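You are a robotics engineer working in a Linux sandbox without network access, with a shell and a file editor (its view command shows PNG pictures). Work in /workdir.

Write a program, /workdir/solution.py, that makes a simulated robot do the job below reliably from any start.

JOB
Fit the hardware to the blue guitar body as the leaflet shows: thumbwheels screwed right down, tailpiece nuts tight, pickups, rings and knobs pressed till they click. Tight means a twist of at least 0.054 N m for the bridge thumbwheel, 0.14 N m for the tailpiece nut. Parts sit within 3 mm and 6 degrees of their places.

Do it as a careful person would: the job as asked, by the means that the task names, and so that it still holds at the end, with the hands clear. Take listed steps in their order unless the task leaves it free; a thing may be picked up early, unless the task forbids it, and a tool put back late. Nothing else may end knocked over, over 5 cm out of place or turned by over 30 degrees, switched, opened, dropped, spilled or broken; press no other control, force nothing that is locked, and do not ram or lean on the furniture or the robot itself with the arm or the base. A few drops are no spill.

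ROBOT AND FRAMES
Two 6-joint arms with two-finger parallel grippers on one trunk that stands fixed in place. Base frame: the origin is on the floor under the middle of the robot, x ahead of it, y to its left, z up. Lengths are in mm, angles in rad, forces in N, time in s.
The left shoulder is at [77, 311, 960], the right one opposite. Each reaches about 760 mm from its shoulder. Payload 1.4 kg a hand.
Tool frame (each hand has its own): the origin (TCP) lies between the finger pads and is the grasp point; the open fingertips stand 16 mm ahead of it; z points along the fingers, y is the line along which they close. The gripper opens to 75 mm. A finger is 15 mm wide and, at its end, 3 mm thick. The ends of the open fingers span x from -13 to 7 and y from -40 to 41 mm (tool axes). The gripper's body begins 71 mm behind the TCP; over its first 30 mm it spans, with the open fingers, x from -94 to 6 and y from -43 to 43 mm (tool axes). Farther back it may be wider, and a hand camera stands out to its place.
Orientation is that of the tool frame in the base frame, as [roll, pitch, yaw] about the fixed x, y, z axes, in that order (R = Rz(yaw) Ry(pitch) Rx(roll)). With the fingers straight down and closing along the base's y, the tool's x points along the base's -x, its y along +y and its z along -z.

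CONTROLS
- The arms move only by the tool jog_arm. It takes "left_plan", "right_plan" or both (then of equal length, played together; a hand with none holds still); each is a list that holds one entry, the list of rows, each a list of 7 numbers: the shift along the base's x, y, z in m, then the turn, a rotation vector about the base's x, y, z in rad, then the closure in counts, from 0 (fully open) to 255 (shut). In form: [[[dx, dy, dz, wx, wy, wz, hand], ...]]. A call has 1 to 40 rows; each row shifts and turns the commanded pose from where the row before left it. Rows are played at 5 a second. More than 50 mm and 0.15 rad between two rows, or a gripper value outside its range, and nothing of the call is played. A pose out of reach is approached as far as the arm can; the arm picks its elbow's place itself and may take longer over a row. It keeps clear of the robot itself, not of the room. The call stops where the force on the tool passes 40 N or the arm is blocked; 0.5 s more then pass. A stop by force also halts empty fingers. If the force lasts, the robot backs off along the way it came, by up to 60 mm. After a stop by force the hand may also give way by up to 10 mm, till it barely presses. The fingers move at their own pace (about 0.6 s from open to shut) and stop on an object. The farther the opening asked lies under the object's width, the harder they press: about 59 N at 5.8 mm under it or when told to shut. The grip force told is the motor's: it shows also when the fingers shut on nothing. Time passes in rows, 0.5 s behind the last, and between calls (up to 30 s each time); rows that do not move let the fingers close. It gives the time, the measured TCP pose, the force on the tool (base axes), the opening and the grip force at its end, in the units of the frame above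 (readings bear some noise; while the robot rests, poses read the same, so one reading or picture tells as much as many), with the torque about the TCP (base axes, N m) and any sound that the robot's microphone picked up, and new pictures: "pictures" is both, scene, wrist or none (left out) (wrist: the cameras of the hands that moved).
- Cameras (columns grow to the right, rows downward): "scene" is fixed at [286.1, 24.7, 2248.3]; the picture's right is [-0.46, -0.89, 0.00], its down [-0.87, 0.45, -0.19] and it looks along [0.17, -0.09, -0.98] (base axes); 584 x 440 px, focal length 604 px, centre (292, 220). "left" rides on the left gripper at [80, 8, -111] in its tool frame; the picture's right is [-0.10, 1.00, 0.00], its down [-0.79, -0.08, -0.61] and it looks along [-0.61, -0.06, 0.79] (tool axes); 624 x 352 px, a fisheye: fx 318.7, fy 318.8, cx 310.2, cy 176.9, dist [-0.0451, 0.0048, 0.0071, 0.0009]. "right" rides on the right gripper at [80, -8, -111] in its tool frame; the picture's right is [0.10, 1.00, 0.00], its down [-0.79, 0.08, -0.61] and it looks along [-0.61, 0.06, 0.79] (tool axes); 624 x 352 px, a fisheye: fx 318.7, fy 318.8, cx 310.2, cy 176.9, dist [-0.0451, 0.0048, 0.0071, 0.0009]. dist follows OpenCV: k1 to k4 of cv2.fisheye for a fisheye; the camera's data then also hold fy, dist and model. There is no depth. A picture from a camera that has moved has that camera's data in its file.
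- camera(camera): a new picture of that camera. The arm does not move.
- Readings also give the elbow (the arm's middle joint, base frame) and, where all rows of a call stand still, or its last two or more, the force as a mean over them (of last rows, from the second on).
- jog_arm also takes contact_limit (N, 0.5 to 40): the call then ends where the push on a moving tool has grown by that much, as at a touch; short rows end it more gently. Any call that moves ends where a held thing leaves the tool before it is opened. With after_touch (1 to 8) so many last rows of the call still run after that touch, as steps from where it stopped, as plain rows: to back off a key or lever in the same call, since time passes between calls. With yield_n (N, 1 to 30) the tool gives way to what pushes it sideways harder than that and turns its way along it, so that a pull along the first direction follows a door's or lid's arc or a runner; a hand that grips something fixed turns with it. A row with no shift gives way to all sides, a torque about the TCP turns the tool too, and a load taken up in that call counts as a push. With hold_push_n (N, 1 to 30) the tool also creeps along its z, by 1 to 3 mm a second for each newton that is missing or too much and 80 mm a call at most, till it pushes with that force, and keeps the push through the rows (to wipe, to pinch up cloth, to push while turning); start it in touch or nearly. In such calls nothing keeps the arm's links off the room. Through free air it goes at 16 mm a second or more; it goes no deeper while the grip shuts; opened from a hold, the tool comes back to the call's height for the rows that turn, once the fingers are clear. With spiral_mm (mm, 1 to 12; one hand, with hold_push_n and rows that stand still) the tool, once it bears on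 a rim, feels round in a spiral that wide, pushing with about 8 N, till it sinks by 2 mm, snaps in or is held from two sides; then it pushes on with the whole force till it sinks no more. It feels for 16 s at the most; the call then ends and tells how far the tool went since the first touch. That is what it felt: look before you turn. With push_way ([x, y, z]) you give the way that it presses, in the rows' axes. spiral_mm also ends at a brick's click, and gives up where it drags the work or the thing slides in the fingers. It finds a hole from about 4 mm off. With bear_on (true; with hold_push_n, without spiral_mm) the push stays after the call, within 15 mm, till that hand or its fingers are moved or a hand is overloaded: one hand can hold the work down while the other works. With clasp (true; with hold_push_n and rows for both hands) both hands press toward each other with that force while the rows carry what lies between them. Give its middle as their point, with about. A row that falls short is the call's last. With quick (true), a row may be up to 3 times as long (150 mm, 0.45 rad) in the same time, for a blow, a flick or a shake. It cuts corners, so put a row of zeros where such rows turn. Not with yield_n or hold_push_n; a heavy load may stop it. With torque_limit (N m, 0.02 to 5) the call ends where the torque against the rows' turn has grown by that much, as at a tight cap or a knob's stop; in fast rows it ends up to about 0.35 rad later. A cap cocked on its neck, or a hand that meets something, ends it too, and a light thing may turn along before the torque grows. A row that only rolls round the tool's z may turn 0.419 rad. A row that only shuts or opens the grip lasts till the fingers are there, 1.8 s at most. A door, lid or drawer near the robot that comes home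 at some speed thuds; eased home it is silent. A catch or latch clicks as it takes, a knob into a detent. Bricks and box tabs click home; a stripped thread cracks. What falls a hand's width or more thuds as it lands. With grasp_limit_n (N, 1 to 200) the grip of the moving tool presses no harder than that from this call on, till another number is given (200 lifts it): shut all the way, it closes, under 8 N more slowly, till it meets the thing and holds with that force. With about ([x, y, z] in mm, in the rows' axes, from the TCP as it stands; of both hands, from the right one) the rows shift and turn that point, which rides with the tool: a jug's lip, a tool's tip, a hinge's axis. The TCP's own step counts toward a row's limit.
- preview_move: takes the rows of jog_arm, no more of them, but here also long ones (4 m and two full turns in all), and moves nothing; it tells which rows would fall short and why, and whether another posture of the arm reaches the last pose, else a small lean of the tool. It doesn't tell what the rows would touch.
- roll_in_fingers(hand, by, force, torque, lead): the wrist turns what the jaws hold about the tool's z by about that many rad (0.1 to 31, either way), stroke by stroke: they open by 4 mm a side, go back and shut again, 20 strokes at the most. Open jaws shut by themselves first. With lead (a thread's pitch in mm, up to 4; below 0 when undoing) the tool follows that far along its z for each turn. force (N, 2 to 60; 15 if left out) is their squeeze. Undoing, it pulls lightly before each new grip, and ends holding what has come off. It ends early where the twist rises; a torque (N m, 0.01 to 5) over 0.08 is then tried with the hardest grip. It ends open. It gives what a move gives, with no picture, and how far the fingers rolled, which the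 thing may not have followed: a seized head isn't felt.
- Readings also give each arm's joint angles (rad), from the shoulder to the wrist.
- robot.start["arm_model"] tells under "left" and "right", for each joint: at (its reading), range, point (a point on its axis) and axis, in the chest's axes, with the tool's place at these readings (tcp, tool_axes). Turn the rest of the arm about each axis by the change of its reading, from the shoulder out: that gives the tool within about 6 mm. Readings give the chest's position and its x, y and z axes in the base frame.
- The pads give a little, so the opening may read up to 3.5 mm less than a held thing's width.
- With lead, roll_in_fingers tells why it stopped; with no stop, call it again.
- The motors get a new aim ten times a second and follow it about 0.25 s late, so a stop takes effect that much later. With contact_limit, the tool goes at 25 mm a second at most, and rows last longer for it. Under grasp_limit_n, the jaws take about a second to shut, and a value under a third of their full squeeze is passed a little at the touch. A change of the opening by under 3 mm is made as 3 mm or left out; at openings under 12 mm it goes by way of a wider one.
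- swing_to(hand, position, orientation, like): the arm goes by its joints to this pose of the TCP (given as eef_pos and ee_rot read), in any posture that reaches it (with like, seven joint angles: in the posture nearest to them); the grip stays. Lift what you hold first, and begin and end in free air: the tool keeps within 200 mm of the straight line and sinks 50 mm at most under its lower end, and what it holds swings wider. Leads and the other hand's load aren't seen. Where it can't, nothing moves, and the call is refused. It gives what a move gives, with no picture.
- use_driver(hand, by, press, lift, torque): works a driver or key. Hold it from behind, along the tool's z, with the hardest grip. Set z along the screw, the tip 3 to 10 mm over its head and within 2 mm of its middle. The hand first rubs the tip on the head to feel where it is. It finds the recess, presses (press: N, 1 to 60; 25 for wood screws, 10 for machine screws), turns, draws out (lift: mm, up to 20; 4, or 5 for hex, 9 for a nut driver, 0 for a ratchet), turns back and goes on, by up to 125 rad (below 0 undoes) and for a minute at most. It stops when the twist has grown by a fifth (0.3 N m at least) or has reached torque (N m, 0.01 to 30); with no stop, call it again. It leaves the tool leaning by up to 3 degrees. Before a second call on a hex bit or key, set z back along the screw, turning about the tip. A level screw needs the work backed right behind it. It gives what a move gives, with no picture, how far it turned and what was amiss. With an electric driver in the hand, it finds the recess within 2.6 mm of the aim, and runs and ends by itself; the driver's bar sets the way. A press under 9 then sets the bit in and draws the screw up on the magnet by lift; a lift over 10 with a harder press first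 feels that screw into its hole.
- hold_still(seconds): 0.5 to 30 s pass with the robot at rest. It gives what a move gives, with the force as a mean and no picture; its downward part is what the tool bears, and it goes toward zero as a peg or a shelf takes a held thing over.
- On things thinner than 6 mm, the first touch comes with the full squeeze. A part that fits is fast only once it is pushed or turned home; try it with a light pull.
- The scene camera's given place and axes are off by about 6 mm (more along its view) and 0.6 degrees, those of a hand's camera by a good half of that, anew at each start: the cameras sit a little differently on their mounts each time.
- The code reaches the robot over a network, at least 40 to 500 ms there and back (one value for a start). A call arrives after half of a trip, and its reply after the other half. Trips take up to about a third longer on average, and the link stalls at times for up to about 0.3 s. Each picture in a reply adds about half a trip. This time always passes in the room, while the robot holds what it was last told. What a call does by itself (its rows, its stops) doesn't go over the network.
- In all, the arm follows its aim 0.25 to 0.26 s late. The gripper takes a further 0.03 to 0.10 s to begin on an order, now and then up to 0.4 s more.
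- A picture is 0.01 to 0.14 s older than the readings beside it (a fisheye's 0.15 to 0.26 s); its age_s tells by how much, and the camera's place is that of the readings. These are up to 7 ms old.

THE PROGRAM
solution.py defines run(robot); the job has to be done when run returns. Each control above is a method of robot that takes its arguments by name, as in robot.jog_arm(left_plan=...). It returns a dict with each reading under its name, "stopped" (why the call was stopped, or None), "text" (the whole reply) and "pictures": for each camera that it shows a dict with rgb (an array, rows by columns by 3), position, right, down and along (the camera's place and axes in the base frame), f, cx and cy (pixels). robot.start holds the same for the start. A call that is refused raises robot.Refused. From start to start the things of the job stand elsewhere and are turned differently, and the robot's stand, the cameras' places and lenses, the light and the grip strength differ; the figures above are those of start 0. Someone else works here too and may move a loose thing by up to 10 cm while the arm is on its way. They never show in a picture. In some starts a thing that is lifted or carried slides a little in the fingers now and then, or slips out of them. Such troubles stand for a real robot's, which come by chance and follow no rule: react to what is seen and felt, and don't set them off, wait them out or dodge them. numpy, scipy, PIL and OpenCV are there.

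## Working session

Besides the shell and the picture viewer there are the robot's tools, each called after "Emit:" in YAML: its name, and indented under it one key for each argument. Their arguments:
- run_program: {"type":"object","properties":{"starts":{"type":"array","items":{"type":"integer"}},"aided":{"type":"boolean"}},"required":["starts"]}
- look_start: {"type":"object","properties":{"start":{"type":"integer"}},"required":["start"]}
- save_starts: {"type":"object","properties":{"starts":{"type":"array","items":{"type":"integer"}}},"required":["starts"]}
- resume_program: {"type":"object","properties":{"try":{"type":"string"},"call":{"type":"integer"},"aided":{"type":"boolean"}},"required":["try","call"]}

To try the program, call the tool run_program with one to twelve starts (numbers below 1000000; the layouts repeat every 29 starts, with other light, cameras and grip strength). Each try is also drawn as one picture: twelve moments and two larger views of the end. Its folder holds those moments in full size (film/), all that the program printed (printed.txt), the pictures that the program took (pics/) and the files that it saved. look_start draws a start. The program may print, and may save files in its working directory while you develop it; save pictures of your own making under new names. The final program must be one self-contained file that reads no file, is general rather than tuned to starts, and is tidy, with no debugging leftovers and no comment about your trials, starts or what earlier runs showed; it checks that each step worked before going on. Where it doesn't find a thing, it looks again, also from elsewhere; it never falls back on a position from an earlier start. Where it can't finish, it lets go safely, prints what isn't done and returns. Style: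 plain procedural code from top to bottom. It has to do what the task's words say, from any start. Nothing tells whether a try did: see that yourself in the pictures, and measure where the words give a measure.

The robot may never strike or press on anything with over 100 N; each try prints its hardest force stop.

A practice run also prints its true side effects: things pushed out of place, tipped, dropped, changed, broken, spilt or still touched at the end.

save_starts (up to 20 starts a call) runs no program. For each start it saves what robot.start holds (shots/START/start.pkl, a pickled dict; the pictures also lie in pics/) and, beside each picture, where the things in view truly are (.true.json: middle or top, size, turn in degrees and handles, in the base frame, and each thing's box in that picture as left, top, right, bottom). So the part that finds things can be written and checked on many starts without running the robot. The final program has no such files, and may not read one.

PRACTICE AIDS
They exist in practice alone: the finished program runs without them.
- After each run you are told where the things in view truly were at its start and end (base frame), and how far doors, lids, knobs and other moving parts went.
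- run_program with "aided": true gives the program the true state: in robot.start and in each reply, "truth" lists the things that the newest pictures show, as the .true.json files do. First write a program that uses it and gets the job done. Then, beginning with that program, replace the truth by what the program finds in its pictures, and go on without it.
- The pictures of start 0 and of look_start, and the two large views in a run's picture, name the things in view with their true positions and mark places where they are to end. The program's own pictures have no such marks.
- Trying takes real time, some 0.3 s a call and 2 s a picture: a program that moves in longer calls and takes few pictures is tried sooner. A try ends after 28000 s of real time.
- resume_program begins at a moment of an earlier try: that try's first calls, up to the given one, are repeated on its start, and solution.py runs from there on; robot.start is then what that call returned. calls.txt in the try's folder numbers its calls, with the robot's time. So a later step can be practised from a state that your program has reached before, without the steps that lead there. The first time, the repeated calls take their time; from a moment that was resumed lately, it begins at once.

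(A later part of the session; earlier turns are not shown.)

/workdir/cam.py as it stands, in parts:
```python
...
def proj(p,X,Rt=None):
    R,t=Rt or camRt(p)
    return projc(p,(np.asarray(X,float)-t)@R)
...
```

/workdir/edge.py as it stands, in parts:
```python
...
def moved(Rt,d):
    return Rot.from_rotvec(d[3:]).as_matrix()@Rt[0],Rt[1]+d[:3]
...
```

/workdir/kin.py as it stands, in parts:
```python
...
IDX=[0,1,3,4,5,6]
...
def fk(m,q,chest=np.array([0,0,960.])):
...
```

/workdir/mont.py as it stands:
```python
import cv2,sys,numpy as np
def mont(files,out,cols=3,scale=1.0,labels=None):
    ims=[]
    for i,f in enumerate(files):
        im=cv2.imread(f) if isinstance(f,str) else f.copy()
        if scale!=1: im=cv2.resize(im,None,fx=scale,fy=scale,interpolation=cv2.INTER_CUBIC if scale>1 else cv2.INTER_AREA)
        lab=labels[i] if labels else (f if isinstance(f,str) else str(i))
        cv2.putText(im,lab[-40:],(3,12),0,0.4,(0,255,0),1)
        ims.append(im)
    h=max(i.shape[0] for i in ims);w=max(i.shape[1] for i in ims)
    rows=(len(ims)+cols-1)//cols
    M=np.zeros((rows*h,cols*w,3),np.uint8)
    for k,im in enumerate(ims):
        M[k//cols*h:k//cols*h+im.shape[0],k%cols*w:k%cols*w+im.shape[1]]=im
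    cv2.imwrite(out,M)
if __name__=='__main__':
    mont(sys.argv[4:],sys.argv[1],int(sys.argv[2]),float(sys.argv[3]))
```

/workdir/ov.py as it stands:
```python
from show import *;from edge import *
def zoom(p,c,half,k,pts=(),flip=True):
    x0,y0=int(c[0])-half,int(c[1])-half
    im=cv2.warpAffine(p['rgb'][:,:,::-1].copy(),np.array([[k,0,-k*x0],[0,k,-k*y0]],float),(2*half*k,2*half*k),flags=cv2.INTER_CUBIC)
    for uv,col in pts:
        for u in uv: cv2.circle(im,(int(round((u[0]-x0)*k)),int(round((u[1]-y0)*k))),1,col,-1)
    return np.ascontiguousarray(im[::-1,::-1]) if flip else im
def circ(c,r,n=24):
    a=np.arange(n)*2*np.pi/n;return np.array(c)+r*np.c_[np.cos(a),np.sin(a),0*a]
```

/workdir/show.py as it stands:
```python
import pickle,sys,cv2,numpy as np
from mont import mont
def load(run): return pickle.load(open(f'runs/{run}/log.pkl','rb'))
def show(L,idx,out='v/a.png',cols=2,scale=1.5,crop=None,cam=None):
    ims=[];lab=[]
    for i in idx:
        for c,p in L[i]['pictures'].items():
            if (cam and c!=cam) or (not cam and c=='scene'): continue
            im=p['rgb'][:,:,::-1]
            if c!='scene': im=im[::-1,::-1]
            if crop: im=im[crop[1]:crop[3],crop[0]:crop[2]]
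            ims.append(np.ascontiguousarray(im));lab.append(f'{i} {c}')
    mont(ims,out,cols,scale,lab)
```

```bash
cd /workdir; cat ba3.py; cat fing2.py
```

```text
from show import *;from edge import *
import ba1,json,copy
L=ba1.L;poses=pickle.load(open('ba1.pkl','rb'))
M=dict(out=pickle.load(open('out0.pkl','rb')),cav=np.array([12.4,-82.4,19.5,35.5]),poc=np.array([-120.7,-27.4,26.]),
  pins=np.array([(41,109.7),(-41,109.7),(37,61.3),(-37,61.3),(-79,161),(-85,58),(-131,140),(-138,84.)]),pk=np.array([[4,30,7.5,2.],[2.5,23,6,2],[3,13,7,2]]))
basis=spline_pts(M['out'],4.)
org=np.array([800-550*.35,300-690*.35,783])
V=[]
for v,(R,t) in poses.items():
    p=L[v[0]]['pictures'][v[1]]
    Rt,a,b=fit(p,(R,(t-org)*1.03),M,basis,ba1.FM[v[1]],(14,10,8,5,3));V.append([v,p,Rt,ba1.FM[v[1]]]);print(v,a,b)
for s in range(29):
    p=pickle.load(open(f'shots/{s}/start.pkl','rb'))['pictures']['scene']
    if p['along'][2]>-0.75: continue
    R,t=camRt(p)
    im=ortho(p,300,900,-400,400,784,2).astype(float);m=(im[...,2]-im[...,0]>10).astype(np.float32)
    T=np.zeros((170,230),np.float32);cv2.fillPoly(T,[np.int32(np.c_[115-M['out'][:,1]/2,85-M['out'][:,0]/2])],1)
    c=cv2.matchTemplate(m-0.3,T,cv2.TM_CCORR);j,i=cv2.minMaxLoc(c)[3]
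    o=np.array([900-(i+85)*2,400-(j+115)*2,784])
    Rt,a,b=fit(p,(R,t-o),M,basis,None,(8,6,4,3),(15,0.02));print(s,o,a,b)
    if a>0.6*b: V.append([(s,'scene'),p,Rt,None])
tang=CubicSpline(basis[0],M['out'])(basis[0],1);nor=np.c_[tang[:,1],-tang[:,0]];nor/=np.linalg.norm(nor,axis=1)[:,None]
no=len(nor)
def apply(M,d):
    M=copy.deepcopy(M);M['out']+=nor*d[:no,None];d=d[no:]
    M['cav']+=d[:4];M['poc']+=d[4:7];M['pins']+=d[7:23].reshape(8,2);M['pk']+=d[23:35].reshape(3,4);return M
npar=no+35
for it in range(14):
    H=np.eye(npar)*0.3;g=np.zeros(npar);keep=[];Ms=[apply(M,0.05*e) for e in np.eye(npar)];tot=[]
    for v in V:
        p,Rt,mask=v[1:]
        P,N,K,I=model_edges(M,Rt[1],basis);q,n,w=measure(p,feats(p['rgb']),Rt,P,N,K,I,6 if it<4 else 3,mask)
        if mask is None: w=w*(K<2)
        uv,G,J=jac(p,Rt,P,n);e=np.sum((q-uv)*n,1)
        ww=w/(1+(e/(3 if it<3 else 1.5 if it<6 else 0.6))**2)**2
        B=np.stack([np.sum((model_edges(m,Rt[1],basis)[0]-P)*G,1)/0.05 for m in Ms],1)
        A=np.linalg.inv((J*ww[:,None]).T@J+np.diag([1e-3]*3+[100]*3));JB=(J*ww[:,None]).T@B;Je=J.T@(ww*e)
        H+=(B*ww[:,None]).T@B-JB.T@A@JB;g+=B.T@(ww*e)-JB.T@A@Je;keep.append((A,JB,Je));tot.append(np.median(np.abs(e[w>0])))
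    d=np.linalg.solve(H,g);M=apply(M,d)
    for v,(A,JB,Je) in zip(V,keep): v[2]=moved(v[2],A@(Je-JB@d))
    print(it,np.round(np.mean(tot),3),np.abs(d).max().round(2))
pp=CubicSpline(basis[0],M['out'])(basis[1]);print(pp.min(0),pp.max(0))
for k in('cav','poc','pins','pk'):print(k,np.round(M[k],2).tolist())
print(np.round(tot,2))
pickle.dump((M,basis,{v[0]:v[2] for v in V}),open('ba3.pkl','wb'))
from ov import *
np.set_printoptions(precision=2,suppress=True,linewidth=160)
def mount(l,c):
    R,t=camRt(l['pictures'][c]);Rt=Rot.from_euler('xyz',l[c+'_ee_rot']).as_matrix()
    return Rt.T@R,Rt.T@(t-l[c+'_eef_pos'])
V0=np.array([(6.8,22.9,-52),(5.3,6.2,-7.4),(6,1.8,15.5),(5.5,0,16),(-2,0,15.5),(-28,0,-12),(-38,0,-31.)])
CNT=[10,8,1,2,10,4]
def pts(V,w):
    P=[];T=[];sg=[]
    for s in(1,-1):
        W=np.c_[V[:,0],s*(V[:,1]+w/2),V[:,2]]
        for k,n in enumerate(CNT):
            f=(np.arange(n)+0.5)[:,None]/n;P.append(W[k]*(1-f)+W[k+1]*f);T.append(np.tile(W[k+1]-W[k],(n,1)));sg+=[(s,k)]*n
    return np.vstack(P),np.vstack(T),np.array(sg)
def meas(p,Rt,V,w,rng):
    P,T,sg=pts(V,w);uv=proj(p,P,Rt);t=proj(p,P+0.01*T,Rt)-uv;t/=np.linalg.norm(t,axis=1)[:,None]
    n=np.c_[-t[:,1],t[:,0]]*sg[:,:1]
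    F=p['rgb'].astype(np.float32).mean(2);o=np.arange(-rng-1,rng+1.01,0.5)
    prof=sum(sample(F,uv[:,None]+o[None,:,None]*n[:,None]+a*t[:,None]) for a in(-.7,0,.7))/3
    g=prof[:,4:]-prof[:,:-4];oo=o[2:-2];j=np.argmax(g,1);r=np.arange(len(P));jj=np.clip(j,1,g.shape[1]-2)
    a,b,c=g[r,jj-1],g[r,jj],g[r,jj+1];off=oo[jj]+0.5*np.clip(0.5*(a-c)/np.minimum(a-2*b+c,-1e-3),-1,1)
    ok=(j==jj)&(b>15)
    if w<20: ok&=sg[:,1]<3
    return uv+off[:,None]*n,n,ok*np.minimum(b/50,1)
cams=[]
for s in(2,7,8,15):
    L=load(f'008_start{s}')
    for c,ii in(('left',(29,30,31,32,5,9)),('right',(61,62,63,64,36,40))):
        cams.append([mount(L[ii[0]],c),mount(L[ii[0]],c),[(L[i]['pictures'][c],L[i][c+'_width']) for i in ii if c in L[i]['pictures']],(s,c)])
for s in range(29):
    l=pickle.load(open(f'shots/{s}/start.pkl','rb'))
    for c in('left','right'):
        if s not in(2,7,8,15): cams.append([mount(l,c),mount(l,c),[(l['pictures'][c],l[c+'_width'])],(s,c)])
V=V0.copy();Pw=np.diag([2.5**-2]*3+[0.006**-2]*3)*0.1
for it,rng in enumerate([14,14,10,8,6,4,4,3,3,3,3,3,3,3]):
    H=np.eye(V.size)*0.05;g=0.05*(V0-V).ravel();keep=[];res=[]
    for cam in cams:
        Js=[];Bs=[];es=[];ws=[];Rt=cam[1]
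        for p,w in cam[2]:
            q,n,wt=meas(p,Rt,V,w,rng);P=pts(V,w)[0];uv,G,J=jac(p,Rt,P,n)
            Js.append(J);es.append(np.sum((q-uv)*n,1));ws.append(wt)
            Bs.append(np.stack([np.sum((pts(V+e.reshape(-1,3),w)[0]-P)*G,1) for e in np.eye(V.size)],1))
        J,B,e,w=np.vstack(Js),np.vstack(Bs),np.concatenate(es),np.concatenate(ws);ww=w/(1+(e/(rng/3))**2)**2
        d0=np.r_[cam[0][1]-Rt[1],Rot.from_matrix(cam[0][0]@Rt[0].T).as_rotvec()]
        A=np.linalg.inv((J*ww[:,None]).T@J+Pw);JB=(J*ww[:,None]).T@B;Je=J.T@(ww*e)+Pw@d0
        H+=(B*ww[:,None]).T@B-JB.T@A@JB;g+=B.T@(ww*e)-JB.T@A@Je;keep.append((A,JB,Je));res.append(np.median(np.abs(e[w>0])))
    d=np.linalg.solve(H,g)*(it>2);V+=d.reshape(-1,3)
    for cam,(A,JB,Je) in zip(cams,keep): cam[1]=moved(cam[1],A@(Je-JB@d))
print(V,np.median(res))
D=np.array([np.r_[c[1][1]-c[0][1],np.degrees(Rot.from_matrix(c[1][0]@c[0][0].T).as_rotvec())] for c in cams])
print(np.c_[D[:8],res[:8]]);print(D[::2].mean(0),D[1::2].mean(0),D.std(0),np.abs(D).max(0))
print([np.mean([c[0][1] for c in cams[k::2]],0) for k in(0,1)]);print([np.mean([c[0][0] for c in cams[k::2]],0).round(4).tolist() for k in(0,1)])
pickle.dump((V,{c[3]:c[1] for c in cams}),open('fing.pkl','wb'))
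ims=[]
for cam in (cams[0],cams[3]):
  for p,w in cam[2][:2]: ims.append(zoom(p,(310,170),110,2,[(proj(p,pts(V,w)[0],cam[1]),(0,255,0))]))
mont(ims,'v/a.png',4)
```

View /workdir/start0/pics/000_scene.png

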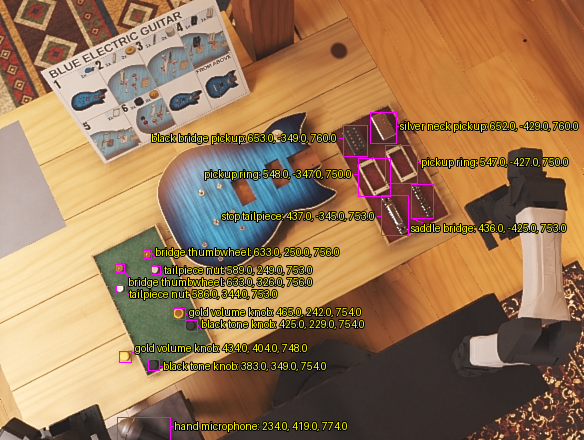

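```bash
cd /workdir; ls runs/002_start1 runs/002_start1/pics | head -40; cat shots/0/pics/*scene*.true.json | python3 -c "
import json,sys
for t in json.load(sys.stdin): print(t)
"; python3 -c "
import pickle
s=pickle.load(open('shots/0/start.pkl','rb'))
print(s.keys()); print(s['arm_model'])"
```

```text
runs/002_start1:
pics

runs/002_start1/pics:
000_left.json
000_left.png
000_right.json
000_right.png
000_scene.json
000_scene.png
time_s
things
dict_keys(['stopped', 'text', 'time', 'left_eef_pos', 'left_ee_rot', 'left_contact_force', 'left_moment', 'left_width', 'left_grip_force', 'left_joint angles', 'left_elbow', 'right_eef_pos', 'right_ee_rot', 'right_contact_force', 'right_moment', 'right_width', 'right_grip_force', 'right_joint angles', 'right_elbow', 'chest position', 'chest axes', 'pictures', 'arm_model'])
{'left': {'at': [-0.58626, 0.07802, 0.0, 1.60082, 1.45403, 1.58476, -0.58189], 'range': [[-2.58309, 3.01942], [-1.53589, 2.05949], [0.0, 0.0], [0.03491, 3.05433], [-1.53589, 1.53589], [0.03491, 3.10669], [-2.05949, 2.05949]], 'point': [[60.0, 300.0, -40.9], [76.7, 311.0, 0.0], [76.7, 311.0, 0.0], [93.8, 322.4, 263.2], [302.1, 460.8, 296.4], [335.5, 483.0, 222.8], [302.6, 461.7, 187.1]], 'axis': [[0.0, 0.0, -1.0], [-0.5532, 0.833, 0.0], [0.0, 0.0, 0.0], [-0.5532, 0.833, 0.0], [-0.5532, 0.833, 0.0], [0.833, 0.5532, 0.0087], [0.0004, -0.0164, 0.9999]], 'slides': [False, False, False, False, False, False, False], 'tcp': [258.6, 463.7, 56.2], 'tool_axes': [[-1.0, -0.0043, 0.0003], [-0.0043, 0.9999, 0.0164], [-0.0004, 0.0164, -0.9999]]}, 'right': {'at': [-0.56392, 0.08273, 0.0, 1.58092, 1.46887, 1.58284, -0.56269], 'range': [[-2.58309, 3.01942], [-1.53589, 2.05949], [0.0, 0.0], [0.03491, 3.05433], [-1.53589, 1.53589], [0.03491, 3.10669], [-2.05949, 2.05949]], 'point':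 [[60.0, -300.0, -40.9], [76.9, -310.7, 0.0], [76.9, -310.7, 0.0], [95.4, -322.3, 263.1], [306.2, -455.7, 300.1], [340.2, -477.2, 226.5], [306.8, -456.6, 190.8]], 'axis': [[0.0, 0.0, 1.0], [0.5344, 0.8452, 0.0], [0.0, 0.0, 0.0], [0.5344, 0.8452, 0.0], [0.5344, 0.8452, 0.0], [-0.8452, 0.5344, -0.0091], [0.0013, -0.015, -0.9999]], 'slides': [False, False, False, False, False, False, False], 'tcp': [263.0, -458.5, 59.8], 'tool_axes': [[-1.0, 0.0012, -0.0013], [0.0012, 0.9999, -0.015], [0.0013, -0.015, -0.9999]]}}
```

```bash
cd /workdir; ls v | head -50; ls runs/004_start0/pics | head -50; python3 -c "
import json,glob
for t in json.load(open(glob.glob('shots/0/pics/*scene*.true.json')[0]))['things']: print(t)
"
```

```text
a.png
b.png
m1.png
m2.png
ortho0.png
000_left.json
000_left.png
000_right.json
000_right.png
000_scene.json
000_scene.png
001_left.json
001_left.png
002_left.json
002_left.png
004_left.json
004_left.png
005_left.json
005_left.png
006_left.json
006_left.png
007_left.json
007_left.png
009_right.json
009_right.png
010_right.json
010_right.png
011_right.json
011_right.png
013_right.json
013_right.png
013_scene.json
013_scene.png
{'name': 'saddle bridge', 'centre': [436.0, -425.0, 753.0], 'size': [14.0, 88.0, 14.0], 'yaw': -91.0, 'tilt': 0, 'foot_top_z': [746.0, 760.0], 'box': [411, 184, 433, 218]}
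{'name': 'stop tailpiece', 'centre': [437.0, -345.0, 753.0], 'size': [19.0, 104.0, 14.0], 'yaw': -91.0, 'tilt': 0, 'foot_top_z': [746.0, 760.0], 'box': [381, 195, 408, 235]}
{'name': 'silver neck pickup', 'centre': [652.0, -429.0, 760.0], 'size': [38.0, 70.0, 28.0], 'yaw': -91.0, 'tilt': 0, 'foot_top_z': [746.0, 774.0], 'box': [370, 112, 396, 143]}
{'name': 'pickup ring', 'centre': [547.0, -427.0, 750.0], 'size': [46.0, 90.0, 8.0], 'yaw': -91.0, 'tilt': 0, 'foot_top_z': [746.0, 754.0], 'box': [385, 145, 417, 183]}
{'name': 'black bridge pickup', 'centre': [653.0, -349.0, 760.0], 'size': [38.0, 70.0, 28.0], 'yaw': -91.0, 'tilt': 0, 'foot_top_z': [746.0, 774.0], 'box': [343, 125, 367, 156]}
{'name': 'pickup ring', 'centre': [548.0, -347.0, 750.0], 'size': [46.0, 90.0, 8.0], 'yaw': -91.0, 'tilt': 0, 'foot_top_z': [746.0, 754.0], 'box': [358, 158, 390, 196]}
{'name': 'bridge thumbwheel', 'centre': [633.0, 326.0, 756.0], 'size': [21.0, 20.0, 6.0], 'yaw': -90.0, 'tilt': 0, 'foot_top_z': [753.0, 759.0], 'box': [115, 264, 124, 272]}
{'name': 'tailpiece nut', 'centre': [586.0, 344.0, 753.0], 'size': [19.0, 19.0, 15.0], 'yaw': 125.0, 'tilt': 0, 'foot_top_z': [746.0, 761.0], 'box': [116, 285, 125, 293]}
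{'name': 'gold volume knob', 'centre': [434.0, 404.0, 748.0], 'size': [25.0, 25.0, 16.0], 'yaw': 175.0, 'tilt': 0, 'foot_top_z': [740.0, 756.0], 'box': [119, 351, 131, 362]}
{'name': 'black tone knob', 'centre': [383.0, 349.0, 754.0], 'size': [25.0, 25.0, 16.0], 'yaw': 126.0, 'tilt': 0, 'foot_top_z': [746.0, 762.0], 'box': [148, 359, 159, 370]}
{'name': 'bridge thumbwheel', 'centre': [633.0, 250.0, 756.0], 'size': [21.0, 20.0, 6.0], 'yaw': -90.0, 'tilt': 0, 'foot_top_z': [753.0, 759.0], 'box': [143, 250, 151, 258]}
{'name': 'tailpiece nut', 'centre': [589.0, 249.0, 753.0], 'size': [19.0, 19.0, 15.0], 'yaw': -126.0, 'tilt': 0, 'foot_top_z': [746.0, 761.0], 'box': [151, 266, 160, 274]}
{'name': 'gold volume knob', 'centre': [465.0, 242.0, 754.0], 'size': [25.0, 25.0, 16.0], 'yaw': 107.0, 'tilt': 0, 'foot_top_z': [746.0, 762.0], 'box': [173, 308, 185, 319]}
{'name': 'black tone knob', 'centre': [425.0, 229.0, 754.0], 'size': [25.0, 25.0, 16.0], 'yaw': -90.0, 'tilt': 0, 'foot_top_z': [746.0, 762.0], 'box': [185, 320, 197, 331]}
{'name': 'hand microphone', 'centre': [234.0, 419.0, 774.0], 'size': [50.0, 50.0, 162.0], 'yaw': 94.0, 'tilt': 84, 'foot_top_z': [737.0, 812.0], 'box': [117, 417, 170, 440]}
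{'name': 'cassette winder crank', 'centre': [240.0, 634.0, 792.0], 'handles': [[240.0, 617.0, 810.0]], 'moves': 'turns', 'axis': [0.0, 0.0, -1.0], 'pivot': [240.0, 638.0, 785.0], 'now': -0.0, 'shut_open': [0.0, 360.0]}
```

```bash
cd /workdir; python3 -c "
from mont import mont
import cv2,numpy as np
fs=['runs/004_start0/pics/%s.png'%n for n in ('001_left','002_left','005_left','007_left','009_right','011_right')]
mont([np.ascontiguousarray(cv2.imread(f)[::-1,::-1]) for f in fs],'v/a.png',2,1.4,fs)"
```

```text
(no output)
```

View /workdir/v/a.png

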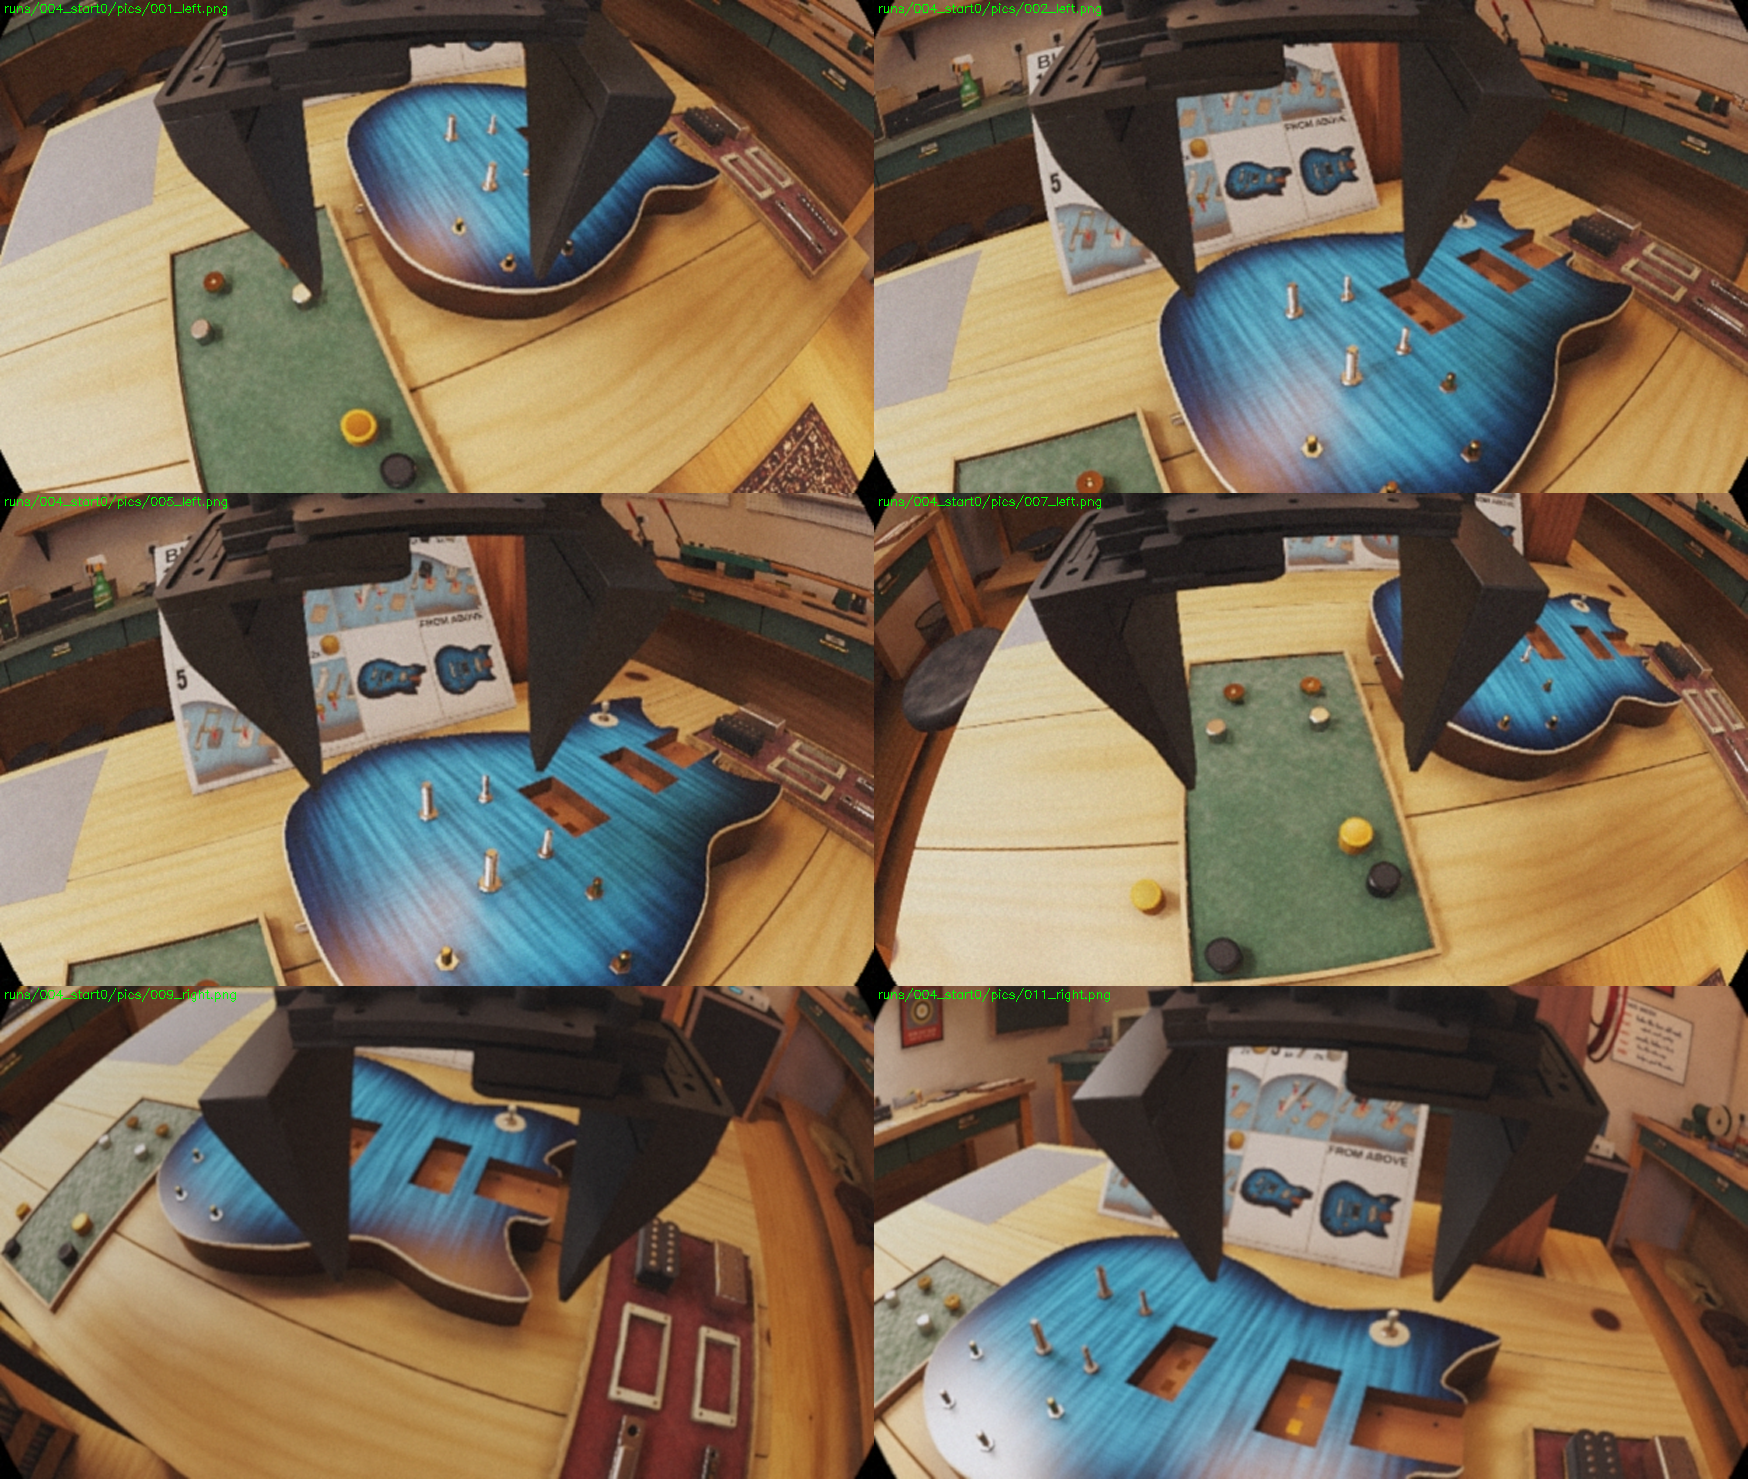

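```bash
cd /workdir; cat > cal1.py <<'EOF'
from ov import *
from kin import *
import json
np.set_printoptions(precision=2,suppress=True,linewidth=170)
M,basis,_=pickle.load(open('ba3.pkl','rb'));V,mounts=pickle.load(open('fing.pkl','rb'))
def fmask(p,Rt,w):
    m=np.zeros(p['rgb'].shape[:2],np.uint8)
    for s in(1,-1):
        W=np.array([(8,22,-52),(6.3,7,-12),(6,2.5,15),(5.3,0,16),(-5.4,0,16),(-19,0,.7),(-43,1,-26),(-60,1,-55),(8,0,-60),(8,30,-62)],float)
        W[:,1]=s*(W[:,1]+w/2);cv2.fillConvexPoly(m,cv2.convexHull(np.int32(proj(p,W,Rt))),1)
    B=np.array([(6,y,-60) for y in np.linspace(-65,65,9)]+[(20,y,-100) for y in (-65,65)],float)
    cv2.fillConvexPoly(m,cv2.convexHull(np.int32(proj(p,B,Rt))),1)
    return cv2.dilate(m,np.ones((9,9),np.uint8))
if __name__=='__main__':
  out=[]
  for s in(2,7,8,15):
    L=load(f'008_start{s}')
    w=sorted([t['centre'] for t in L[0]['truth'] if 'thumb' in t['name']],key=lambda c:c[1])[0]
    b=[t for l in L for t in l.get('truth',[]) if 'body' in t['name']]
    print(s,w,b[:1])
    org=np.array([w[0]+27,w[1]-300,785.3])
    for i,l in enumerate(L):
        for c,p in l['pictures'].items():
            if c=='scene' or i==0 or i in(29,30,31,32,61,62,63,64): continue
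            Rm,tm=mounts[(s,c)];Rt=Rot.from_euler('xyz',l[c+'_ee_rot']).as_matrix();tt=np.array(l[c+'_eef_pos'])
            mask=fmask(p,(Rm,tm),l[c+'_width']);R0,t0=Rt@Rm,tt+Rt@tm-org
            best=None
            for k,d in enumerate([np.zeros(6)]+[np.r_[0,0,0,np.random.randn(3)*0.04] for _ in range(8)]):
                r=fit(p,moved((R0,t0),d),M,basis,mask,(20,14,10,6,4,3,2.5),(25,0.08))
                if best is None or r[1]>best[1]: best=r
                if best[1]>0.85*best[2]: break
            R,t=best[0];Rtool=R@Rm.T;ttool=t-Rtool@tm+org
            print(s,i,c,best[1:],k,ttool-tt,np.degrees(Rot.from_matrix(Rtool@Rt.T).as_rotvec()))
            out.append(dict(s=s,i=i,c=c,ok=best[1]/max(1,best[2]),n=best[1],R=Rtool,t=ttool,Rr=Rt,tr=tt,q=np.array(l[c+'_joint angles'])[IDX],m=L[0]['arm_model'][c],org=org,cam=(R,t),mount=(Rm,tm),qprev=np.array(L[i-1][c+'_joint angles'])[IDX]))
  pickle.dump(out,open('cal1.pkl','wb'))
EOF
time python3 cal1.py | head -90
```

```text
2 [572.0, 350.0, 756.0] [{'name': 'blue guitar body', 'centre': [610.0, 51.0, 777.0], 'size': [441.0, 327.0, 74.0], 'yaw': -90.0, 'tilt': 0, 'foot_top_z': [740.0, 814.0]}]
2 3 left (np.int64(414), np.int64(440)) 2 [-14.21  -2.77   5.16] [-3.39 -4.17  1.01]
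2 4 left (np.int64(413), np.int64(422)) 0 [-18.94  -4.77   6.73] [-4.45 -2.81  0.41]
2 5 left (np.int64(303), np.int64(317)) 0 [-14.5   -5.98   2.35] [-3.87 -3.75  1.35]
2 6 left (np.int64(495), np.int64(515)) 0 [-20.29 -11.11   4.76] [-4.97 -2.13  0.82]
2 7 left (np.int64(465), np.int64(472)) 0 [-19.65 -10.92   9.68] [-4.55 -2.26  0.53]
2 9 left (np.int64(458), np.int64(468)) 0 [-18.04  -8.55   9.75] [-4.62 -2.35  0.74]
2 11 left (np.int64(461), np.int64(472)) 0 [-19.71 -11.03   9.54] [-4.69 -2.22  0.49]
2 12 left (np.int64(511), np.int64(531)) 0 [-19.88  -9.66   5.04] [-4.92 -2.24  0.7 ]
2 13 left (np.int64(337), np.int64(353)) 2 [-16.45  -7.63   3.4 ] [-3.98 -3.82  1.25]
2 14 left (np.int64(368), np.int64(368)) 0 [-20.68  -8.    14.04] [-4.4  -2.12  0.45]
2 15 left (np.int64(247), np.int64(247)) 0 [-21.04  -9.26  12.32] [-4.21 -2.13  0.43]
2 16 left (np.int64(440), np.int64(468)) 2 [-16.31  -7.18   4.52] [-4.07 -3.47  1.41]
2 18 left (np.int64(438), np.int64(468)) 2 [-15.38  -5.68   5.13] [-3.89 -3.67  1.6 ]
2 20 left (np.int64(446), np.int64(476)) 2 [-16.12  -8.12   5.31] [-3.97 -3.61  1.32]
2 21 left (np.int64(505), np.int64(542)) 2 [-16.01  -2.25  10.44] [-3.58 -3.47  0.17]
2 22 left (np.int64(458), np.int64(475)) 3 [-16.8   -5.6    9.15] [-3.98 -3.41  0.77]
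2 23 left (np.int64(101), np.int64(164)) 8 [-3.27 23.48 24.45] [-8.9  -2.78 -5.2 ]
2 24 left (np.int64(454), np.int64(486)) 4 [-15.93  -4.65   6.4 ] [-3.86 -3.58  0.89]
2 25 left (np.int64(315), np.int64(325)) 0 [-18.66 -10.34   4.43] [-4.65 -2.14  1.36]
2 26 left (np.int64(465), np.int64(486)) 0 [-15.15  -3.06   7.63] [-3.45 -3.87  0.75]
2 35 right (np.int64(361), np.int64(374)) 0 [-11.09  -6.71  -0.49] [-2.78 -1.71  2.44]
2 36 right (np.int64(613), np.int64(620)) 0 [-14.77  -3.63  -2.48] [-3.2  -1.59  1.77]
2 37 right (np.int64(493), np.int64(508)) 0 [-13.44  -4.66  -0.7 ] [-3.27 -1.39  2.22]
2 38 right (np.int64(462), np.int64(472)) 0 [-12.43  -3.02   1.87] [-2.83 -0.8   2.54]
2 39 right (np.int64(448), np.int64(458)) 0 [-12.31  -5.64  -0.24] [-3.19 -1.25  1.88]
2 41 right (np.int64(448), np.int64(451)) 0 [-13.25  -2.64  -0.16] [-3.1  -1.39  2.18]
2 43 right (np.int64(451), np.int64(455)) 0 [-11.64  -4.85   0.29] [-3.13 -1.47  1.79]
2 44 right (np.int64(155), np.int64(155)) 0 [-11.28  -5.42   0.94] [-3.02 -1.24  2.6 ]
2 45 right (np.int64(305), np.int64(305)) 0 [-12.76  -2.61   3.56] [-3.28 -0.68  2.42]
2 46 right (np.int64(247), np.int64(251)) 5 [-12.22  -4.14   1.91] [-2.94 -0.59  2.7 ]
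2 47 right (np.int64(341), np.int64(344)) 0 [-11.54  -5.29   2.25] [-3.06 -1.33  2.44]
2 48 right (np.int64(473), np.int64(499)) 0 [-13.13  -3.72  -2.44] [-3.09 -1.81  2.22]
2 50 right (np.int64(480), np.int64(502)) 0 [-13.53  -3.01  -3.54] [-3.08 -1.67  2.15]
2 52 right (np.int64(489), np.int64(509)) 0 [-11.69  -5.08  -2.9 ] [-3.05 -1.7   1.76]
2 53 right (np.int64(519), np.int64(526)) 0 [-13.84  -5.28   1.55] [-3.16 -1.22  1.98]
2 54 right (np.int64(307), np.int64(318)) 0 [-12.08  -2.01   0.94] [-3.   -0.6   2.48]
2 55 right (np.int64(427), np.int64(430)) 0 [-11.23  -5.13   0.02] [-2.83 -1.49  2.3 ]
2 56 right (np.int64(223), np.int64(225)) 0 [-11.17  -5.37   0.93] [-2.79 -1.43  2.67]
2 57 right (np.int64(340), np.int64(344)) 0 [-12.24  -3.08   2.66] [-2.58 -0.51  3.1 ]
2 58 right (np.int64(270), np.int64(270)) 0 [-12.13  -5.93   0.18] [-2.99 -1.23  2.29]
7 [583.0, 300.0, 756.0] [{'name': 'blue guitar body', 'centre': [610.0, 0.0, 777.0], 'size': [441.0, 327.0, 74.0], 'yaw': -90.0, 'tilt': 0, 'foot_top_z': [740.0, 814.0]}]
7 3 left (np.int64(322), np.int64(345)) 0 [-1.07 -2.75  3.61] [ 3.71 -1.07 -3.36]
7 4 left (np.int64(210), np.int64(224)) 0 [ 1.67 -0.89  3.08] [ 3.22 -1.6  -3.32]
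7 5 left (np.int64(538), np.int64(557)) 0 [-0.3  -3.21  3.83] [ 3.64 -2.59 -2.68]
7 6 left (np.int64(348), np.int64(359)) 0 [-0.05 -3.17  4.71] [ 3.5  -1.93 -3.38]
7 7 left (np.int64(460), np.int64(470)) 0 [-1.   -3.81  4.76] [ 3.99 -2.18 -2.17]
7 9 left (np.int64(448), np.int64(459)) 0 [ 0.49 -1.14  4.94] [ 3.92 -2.15 -1.83]
7 11 left (np.int64(455), np.int64(471)) 0 [-1.03 -4.02  4.29] [ 3.95 -2.09 -2.16]
7 12 left (np.int64(310), np.int64(346)) 0 [ 0.46 -5.19  7.48] [ 3.86 -1.08 -2.55]
7 13 left (np.int64(434), np.int64(461)) 0 [-0.08 -3.88  4.57] [ 4.17 -1.14 -2.02]
7 14 left (np.int64(241), np.int64(252)) 0 [ 0.38 -1.94  0.8 ] [ 3.24 -2.39 -3.36]
7 15 left (np.int64(529), np.int64(545)) 0 [ 1.86 -2.13  0.78] [ 3.36 -3.39 -2.28]
7 16 left (np.int64(474), np.int64(499)) 0 [-1.92 -3.89  4.01] [ 4.02 -1.49 -2.62]
7 18 left (np.int64(468), np.int64(489)) 0 [-1.12 -1.6   4.09] [ 4.03 -1.38 -2.35]
7 20 left (np.int64(474), np.int64(497)) 0 [-2.18 -4.44  3.36] [ 4.   -1.43 -2.61]
7 21 left (np.int64(380), np.int64(393)) 0 [ 0.01 -2.45 -1.07] [ 3.4  -2.16 -3.48]
7 22 left (np.int64(237), np.int64(244)) 0 [-0.94 -3.15  0.47] [ 3.06 -2.84 -3.47]
7 23 left (np.int64(473), np.int64(500)) 0 [-1.35 -3.08  3.4 ] [ 4.06 -1.88 -2.11]
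7 24 left (np.int64(337), np.int64(364)) 0 [ 2.08 -1.8   2.51] [ 3.18 -2.42 -3.2 ]
7 25 left (np.int64(556), np.int64(574)) 0 [-1.21 -3.37  0.72] [ 3.98 -2.54 -2.04]
7 26 left (np.int64(426), np.int64(448)) 0 [-2.25 -5.35 -2.4 ] [ 4.3  -2.89 -2.07]
7 35 right (np.int64(622), np.int64(632)) 0 [-8.07  0.08 10.67] [ 4.68 -0.88 -4.45]
7 36 right (np.int64(483), np.int64(503)) 0 [-8.49  5.21  4.78] [ 5.1  -2.11 -5.23]
7 37 right (np.int64(340), np.int64(362)) 0 [-10.29   5.24   4.32] [ 3.92 -1.52 -5.29]
7 38 right (np.int64(482), np.int64(489)) 0 [-8.09  1.54  6.94] [ 4.71 -1.73 -4.46]
7 39 right (np.int64(517), np.int64(529)) 0 [-7.96  3.11  3.28] [ 4.44 -3.14 -5.05]
7 41 right (np.int64(487), np.int64(499)) 0 [-7.71  3.18  2.8 ] [ 4.42 -3.15 -5.05]
7 43 right (np.int64(523), np.int64(527)) 0 [-6.98  0.48  3.28] [ 4.33 -3.2  -5.26]
7 44 right (np.int64(459), np.int64(468)) 0 [-10.71  -0.76   6.31] [ 4.54 -0.82 -4.88]
7 45 right (np.int64(160), np.int64(161)) 0 [-8.68  3.    2.48] [ 4.16 -2.27 -5.59]
7 46 right (np.int64(317), np.int64(320)) 0 [-9.88  2.7   2.92] [ 4.87 -3.12 -4.94]
7 47 right (np.int64(339), np.int64(345)) 0 [-11.11   2.98   1.13] [ 4.57 -2.5  -5.63]
7 48 right (np.int64(222), np.int64(224)) 0 [-9.84 -1.89  5.14] [ 4.45 -2.74 -4.85]
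7 50 right (np.int64(223), np.int64(225)) 0 [-9.87 -1.33  4.41] [ 4.64 -2.88 -4.88]
7 52 right (np.int64(205), np.int64(210)) 0 [-9.09 -4.52  4.85] [ 4.5  -2.78 -5.13]
7 53 right (np.int64(324), np.int64(325)) 0 [-11.     3.14   2.13] [ 4.68 -2.21 -5.4 ]
7 54 right (np.int64(522), np.int64(542)) 0 [-11.51   1.65   6.55] [ 3.99 -0.36 -4.61]
7 55 right (np.int64(352), np.int64(369)) 0 [-7.02 -0.11  3.91] [ 3.96 -2.56 -5.08]
7 56 right (np.int64(470), np.int64(478)) 0 [-10.1   -1.08   3.87] [ 3.53 -1.14 -5.39]
7 57 right (np.int64(270), np.int64(270)) 0 [-9.01  3.03  2.92] [ 3.76 -2.09 -5.73]
7 58 right (np.int64(409), np.int64(416)) 0 [-6.2   2.7  -0.28] [ 2.99 -4.01 -5.58]
8 [583.0, 200.0, 756.0] [{'name': 'blue guitar body', 'centre': [610.0, -99.0, 777.0], 'size': [441.0, 327.0, 74.0], 'yaw': -90.0, 'tilt': 0, 'foot_top_z': [740.0, 814.0]}]
8 3 left (np.int64(297), np.int64(331)) 0 [-0.88  6.72 -0.39] [ 1.43  2.01 -1.16]
8 4 left (np.int64(458), np.int64(479)) 0 [-0.85  8.17 -4.43] [ 2.29  1.35 -0.93]
8 5 left (np.int64(311), np.int64(330)) 0 [ 0.28  8.58 -1.07] [ 2.1   1.61 -1.28]
8 6 left (np.int64(451), np.int64(483)) 0 [-1.45  6.16 -5.62] [ 2.51  1.49 -1.28]
8 7 left (np.int64(300), np.int64(349)) 0 [-1.13  3.59 -3.5 ] [ 2.11  2.25 -1.34]
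8 9 left (np.int64(312), np.int64(366)) 0 [ 0.69  7.   -2.96] [ 2.1   2.18 -1.12]
8 11 left (np.int64(293), np.int64(339)) 0 [-0.87  4.53 -3.46] [ 2.    2.31 -1.39]
real	0m14.909s
user	0m14.153s
sys	0m0.621s
```

```bash
cd /workdir; sed -i "s/org=np.array(\[w\[0\]+27,w\[1\]-300,785.3\])/org=np.array([b[0]['centre'][0]+0.1,b[0]['centre'][1]+1.4,785.3])/" cal1.py; python3 cal1.py > v/cal1.txt; cat > cal2.py <<'EOF'
from kin import *
import pickle,sys
np.set_printoptions(precision=2,suppress=True,linewidth=170)
D=[d for d in pickle.load(open('cal1.pkl','rb')) if d['ok']>0.84 and d['n']>280]
MASS=[0,1.3,1.0,0.4,0.4,0.9]
def grav(m,q):
    p,R,pts=fk(m,q);o=[a for a,b in pts]
    com=[o[0],(o[1]+o[2])/2,(o[2]+o[3])/2,o[4],o[5],p+R@[-44,0,-100]]
    return np.array([sum(MASS[j]*np.dot(np.cross(com[j]-o[k],[0,0,-9.81e-3]),pts[k][1]) for j in range(k,6)) for k in range(6)])
for d in D: d['g']=grav(d['m'],d['q']);d['dir']=np.sign(d['q']-d['qprev']);d['fk']=fk(d['m'],d['q'])
def res(x,S,mode):
    out=[]
    for d in S:
        dq=x[:6].copy()
        if 'g' in mode: dq+=x[6:12]*d['g']
        if 'b' in mode: dq-=x[12:18]*d['dir']
        if 's' in mode: dq+=x[18:24]*(d['q']-np.array([0,0.8,1.2,1.1,1.57,0]))
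        p,R,_=fk(d['m'],d['q']+dq);p0,R0,_=d['fk']
        p=p+d['tr']-p0;R=R@R0.T@d['Rr']
        if 't' in mode: p=p+R@x[24:27];R=R@Rot.from_rotvec(x[27:30]/200).as_matrix()
        t=d['org']+(d['t']-d['org'])*(1+(x[33]/100 if 'k' in mode else 0));Rt=d['R']
        if 'o' in mode: t=t+x[30:33]
        out.append(np.r_[p-t,100*Rot.from_matrix(R@Rt.T).as_rotvec()])
    return np.array(out)
PR=np.r_[[0.05]*6,[0.01]*6,[0.01]*6,[0.02]*6,[3]*3,[3]*3,[3]*3,2]
for mode in sys.argv[1:]:
  print(mode)
  for s in(2,7,8,15):
    for c in('left','right'):
        S=[d for d in D if d['s']==s and d['c']==c]
        r=least_squares(lambda x:np.r_[res(x,S,mode).ravel(),0.4*x/PR],np.zeros(34),x_scale=PR,loss='soft_l1',max_nfev=10)
        x=r.x;e=res(x,S,mode)
        print(s,c[0],len(S),'rms',e.std(0),'dq',np.degrees(x[:6]),'\n     ',*([ 'g',np.degrees(x[6:12])] if 'g' in mode else []),*(['b',np.degrees(x[12:18])] if 'b' in mode else []),*(['s',100*x[18:24]] if 's' in mode else []),*(['t',x[24:30]] if 't' in mode else []),x[30:34])
EOF
time python3 cal2.py ok okgb okgbts
```

```text
ok
2 l 17 rms [1.54 1.   2.98 0.34 0.73 0.24] dq [-0.56 -0.56 -0.18 -3.65 -2.75  1.23] 
      [18.87 -5.42  1.95 -0.57]
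2 r 16 rms [0.9  1.24 0.69 0.32 0.24 0.32] dq [ 0.84  0.22  1.21 -0.85  2.64 -2.44] 
      [ 1.98 -0.57 -7.47  0.64]
7 l 17 rms [0.89 1.02 0.64 0.37 0.32 0.23] dq [ 0.93 -0.15 -0.2   0.21  3.63 -2.96] 
      [ 2.71  5.85 -0.73  0.21]
7 r 15 rms [0.72 1.22 0.49 0.24 0.2  0.25] dq [ 0.33  0.85 -0.83 -3.54 -1.01  6.15] 
      [20.5  13.46 -5.39  0.24]
8 l 18 rms [0.88 1.16 0.68 0.22 0.33 0.23] dq [ 0.56  0.    0.49  2.13  0.55 -0.87] 
      [-10.15  -4.86   0.03  -0.26]
8 r 12 rms [0.4  0.72 0.58 0.29 0.25 0.27] dq [-0.46 -0.53  1.34 -1.56 -1.59  4.14] 
      [ 2.68  5.91 -4.06  0.38]
15 l 17 rms [0.7  1.   0.71 0.3  0.21 0.28] dq [-0.09 -0.12  0.3   0.57 -0.54  2.94] 
      [-0.7  -2.86 -0.55 -0.02]
15 r 15 rms [0.55 1.13 0.56 0.38 0.16 0.22] dq [ 0.26  0.13  0.63 -3.46  0.75 -2.17] 
      [14.48  1.73 -5.91  0.2 ]
okgb
2 l 17 rms [1.35 0.71 3.15 0.38 0.81 0.17] dq [-0.47 -1.68 -1.28 -4.19 -2.45  1.2 ] 
      g [0.   0.01 0.41 0.06 0.2  0.  ] b [ 0.14 -0.06  0.11  0.07  0.01  0.01] [13.36 -3.08  4.06 -1.99]
2 r 16 rms [0.37 0.43 0.27 0.33 0.18 0.19] dq [ 0.86 -1.15 -1.21  0.2   2.59 -2.44] 
      g [0.   0.07 0.27 0.21 0.95 0.  ] b [0.15 0.06 0.08 0.11 0.1  0.04] [-0.31 -1.57  0.61 -0.26]
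7 l 17 rms [0.8  1.08 0.55 0.41 0.3  0.17] dq [ 1.65 -0.12 -0.28  0.37  4.02 -2.37] 
      g [-0.    0.01 -0.03  0.04 -0.    0.  ] b [ 0.15  0.03  0.03  0.03  0.04 -0.01] [ 0.14  0.36 -0.11 -0.1 ]
7 r 15 rms [0.32 0.47 0.31 0.24 0.18 0.14] dq [ 0.44 -0.31 -1.43 -2.67 -0.95  6.27] 
      g [-0.    0.03  0.08  0.03  1.38  0.  ] b [ 0.13 -0.01 -0.01  0.07  0.06 -0.  ] [17.48 13.02  1.69 -0.26]
8 l 18 rms [0.77 0.58 0.63 0.17 0.29 0.12] dq [-0.46  0.82 -0.44  2.16  0.12 -1.85] 
      g [-0.   -0.02  0.03  0.21  0.04  0.  ] b [ 0.2  -0.01 -0.05  0.05  0.1   0.08] [-3.5   0.57 -0.97  0.08]
8 r 12 rms [0.25 0.32 0.28 0.24 0.16 0.13] dq [-0.51 -1.64 -0.13 -1.18 -1.53  4.1 ] 
      g [ 0.    0.05  0.27  0.05  1.1  -0.  ] b [ 0.12 -0.02 -0.    0.02  0.02  0.05] [-0.09  4.4  -0.12 -0.55]
15 l 17 rms [0.26 0.43 0.63 0.29 0.22 0.14] dq [-0.22 -0.23 -1.54  0.57 -0.53  2.84] 
      g [0.   0.02 0.27 0.1  1.35 0.  ] b [ 0.14  0.02 -0.01  0.01  0.04  0.02] [-0.84 -1.96  0.28 -0.72]
15 r 15 rms [0.66 1.26 0.71 0.33 0.34 0.17] dq [ 0.84 -2.38  0.85 -2.56  0.79 -1.52] 
      g [-0.    0.08  0.19 -0.06  0.04  0.  ] b [ 0.1  -0.03  0.1  -0.01  0.18  0.01] [ 2.61  0.91  0.8  -1.33]
okgbts
2 l 17 rms [1.33 0.67 3.19 0.49 1.13 0.21] dq [-0.87 -1.89  1.4  -5.13 -2.79  1.07] 
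      g [ 0.   -0.07  0.43 -0.05  0.09 -0.  ] b [ 0.14  0.05  0.08  0.09  0.04 -0.09] s [ 1.6   0.62 -1.92 -0.13 -0.91  0.19] t [-0.38 -0.09 -1.19 -0.86 -0.83 -0.31] [ 5.74 -0.83  1.75 -2.05]
2 r 16 rms [0.32 0.38 0.25 0.28 0.14 0.19] dq [ 0.81 -0.73 -0.69  0.49  2.64 -2.17] 
      g [-0.    0.06  0.14  0.28  0.03  0.  ] b [0.15 0.06 0.08 0.1  0.1  0.06] s [ 0.37  0.52  0.57  0.69 -0.5   0.24] t [ 0.09 -0.19 -1.91  0.11 -0.69 -0.61] [-0.83 -1.24  1.52 -0.02]
7 l 17 rms [0.79 0.88 0.57 0.37 0.42 0.17] dq [ 1.5  -0.08 -0.32  0.41  3.88 -2.24] 
      g [-0.    0.01 -0.04  0.05 -0.   -0.  ] b [ 0.15  0.03  0.02  0.03  0.04 -0.01] s [ 0.26  0.04 -0.02 -0.13  0.01 -0.1 ] t [ 0.21 -0.23 -0.22 -0.76 -0.07  0.76] [ 0.09  0.39 -0.13 -0.05]
7 r 15 rms [0.27 0.27 0.18 0.19 0.16 0.13] dq [ 0.3   0.87  0.39 -3.11 -0.89  5.74] 
      g [-0.   -0.09 -0.08 -0.06  0.1   0.  ] b [0.12 0.03 0.04 0.04 0.02 0.01] s [ 0.07  0.97 -0.76 -0.66 -0.92 -0.09] t [ 0.79 -0.12 -3.25 -0.47 -0.51  1.45] [14.48  9.63  2.76 -0.52]
8 l 18 rms [0.46 0.41 0.61 0.18 0.33 0.12] dq [-0.39 -0.2  -0.91  2.43  0.3  -1.67] 
      g [0.   0.08 0.02 0.17 0.03 0.  ] b [ 0.19 -0.01 -0.04 -0.03  0.08  0.09] s [ 0.08 -0.12  1.18 -0.06 -0.28 -0.  ] t [ 0.18  0.75 -0.33  0.39  0.37  0.36] [-2.59  0.18 -0.39  0.21]
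8 r 12 rms [0.22 0.28 0.27 0.18 0.13 0.11] dq [-0.45 -0.92 -0.36 -1.05 -1.55  3.82] 
      g [-0.    0.01  0.28 -0.04  0.13 -0.  ] b [ 0.12 -0.02  0.    0.02  0.02  0.06] s [-0.23  0.18 -0.3  -0.34 -1.28 -0.02] t [ 0.16  0.05 -1.07  0.29 -0.71  1.07] [-0.58  4.19  0.38 -0.81]
15 l 17 rms [0.18 0.24 0.61 0.24 0.1  0.16] dq [-0.26  0.23 -0.32  0.62 -0.44  2.68] 
      g [-0.   -0.01  0.09  0.12  0.15  0.  ] b [ 0.14  0.02 -0.01  0.01 -0.04  0.01] s [ 0.34  0.39  0.07  0.17 -1.82 -0.13] t [ 0.88  0.11 -2.24  0.42 -0.82 -0.83] [-2.46 -1.41  0.62 -0.42]
15 r 15 rms [0.31 1.08 0.59 0.55 0.38 0.36] dq [ 0.73 -1.51  0.96 -2.55  0.94 -1.44] 
      g [-0.   -0.    0.18 -0.05  0.03  0.  ] b [ 0.08 -0.04  0.02  0.03  0.14  0.01] s [ 0.37  0.85 -0.73  0.11 -0.3  -0.07] t [ 1.42  0.46 -0.35  0.66 -2.13 -0.56] [ 1.92  0.64  0.71 -1.02]
real	0m26.384s
user	0m26.300s
sys	0m0.055s
```

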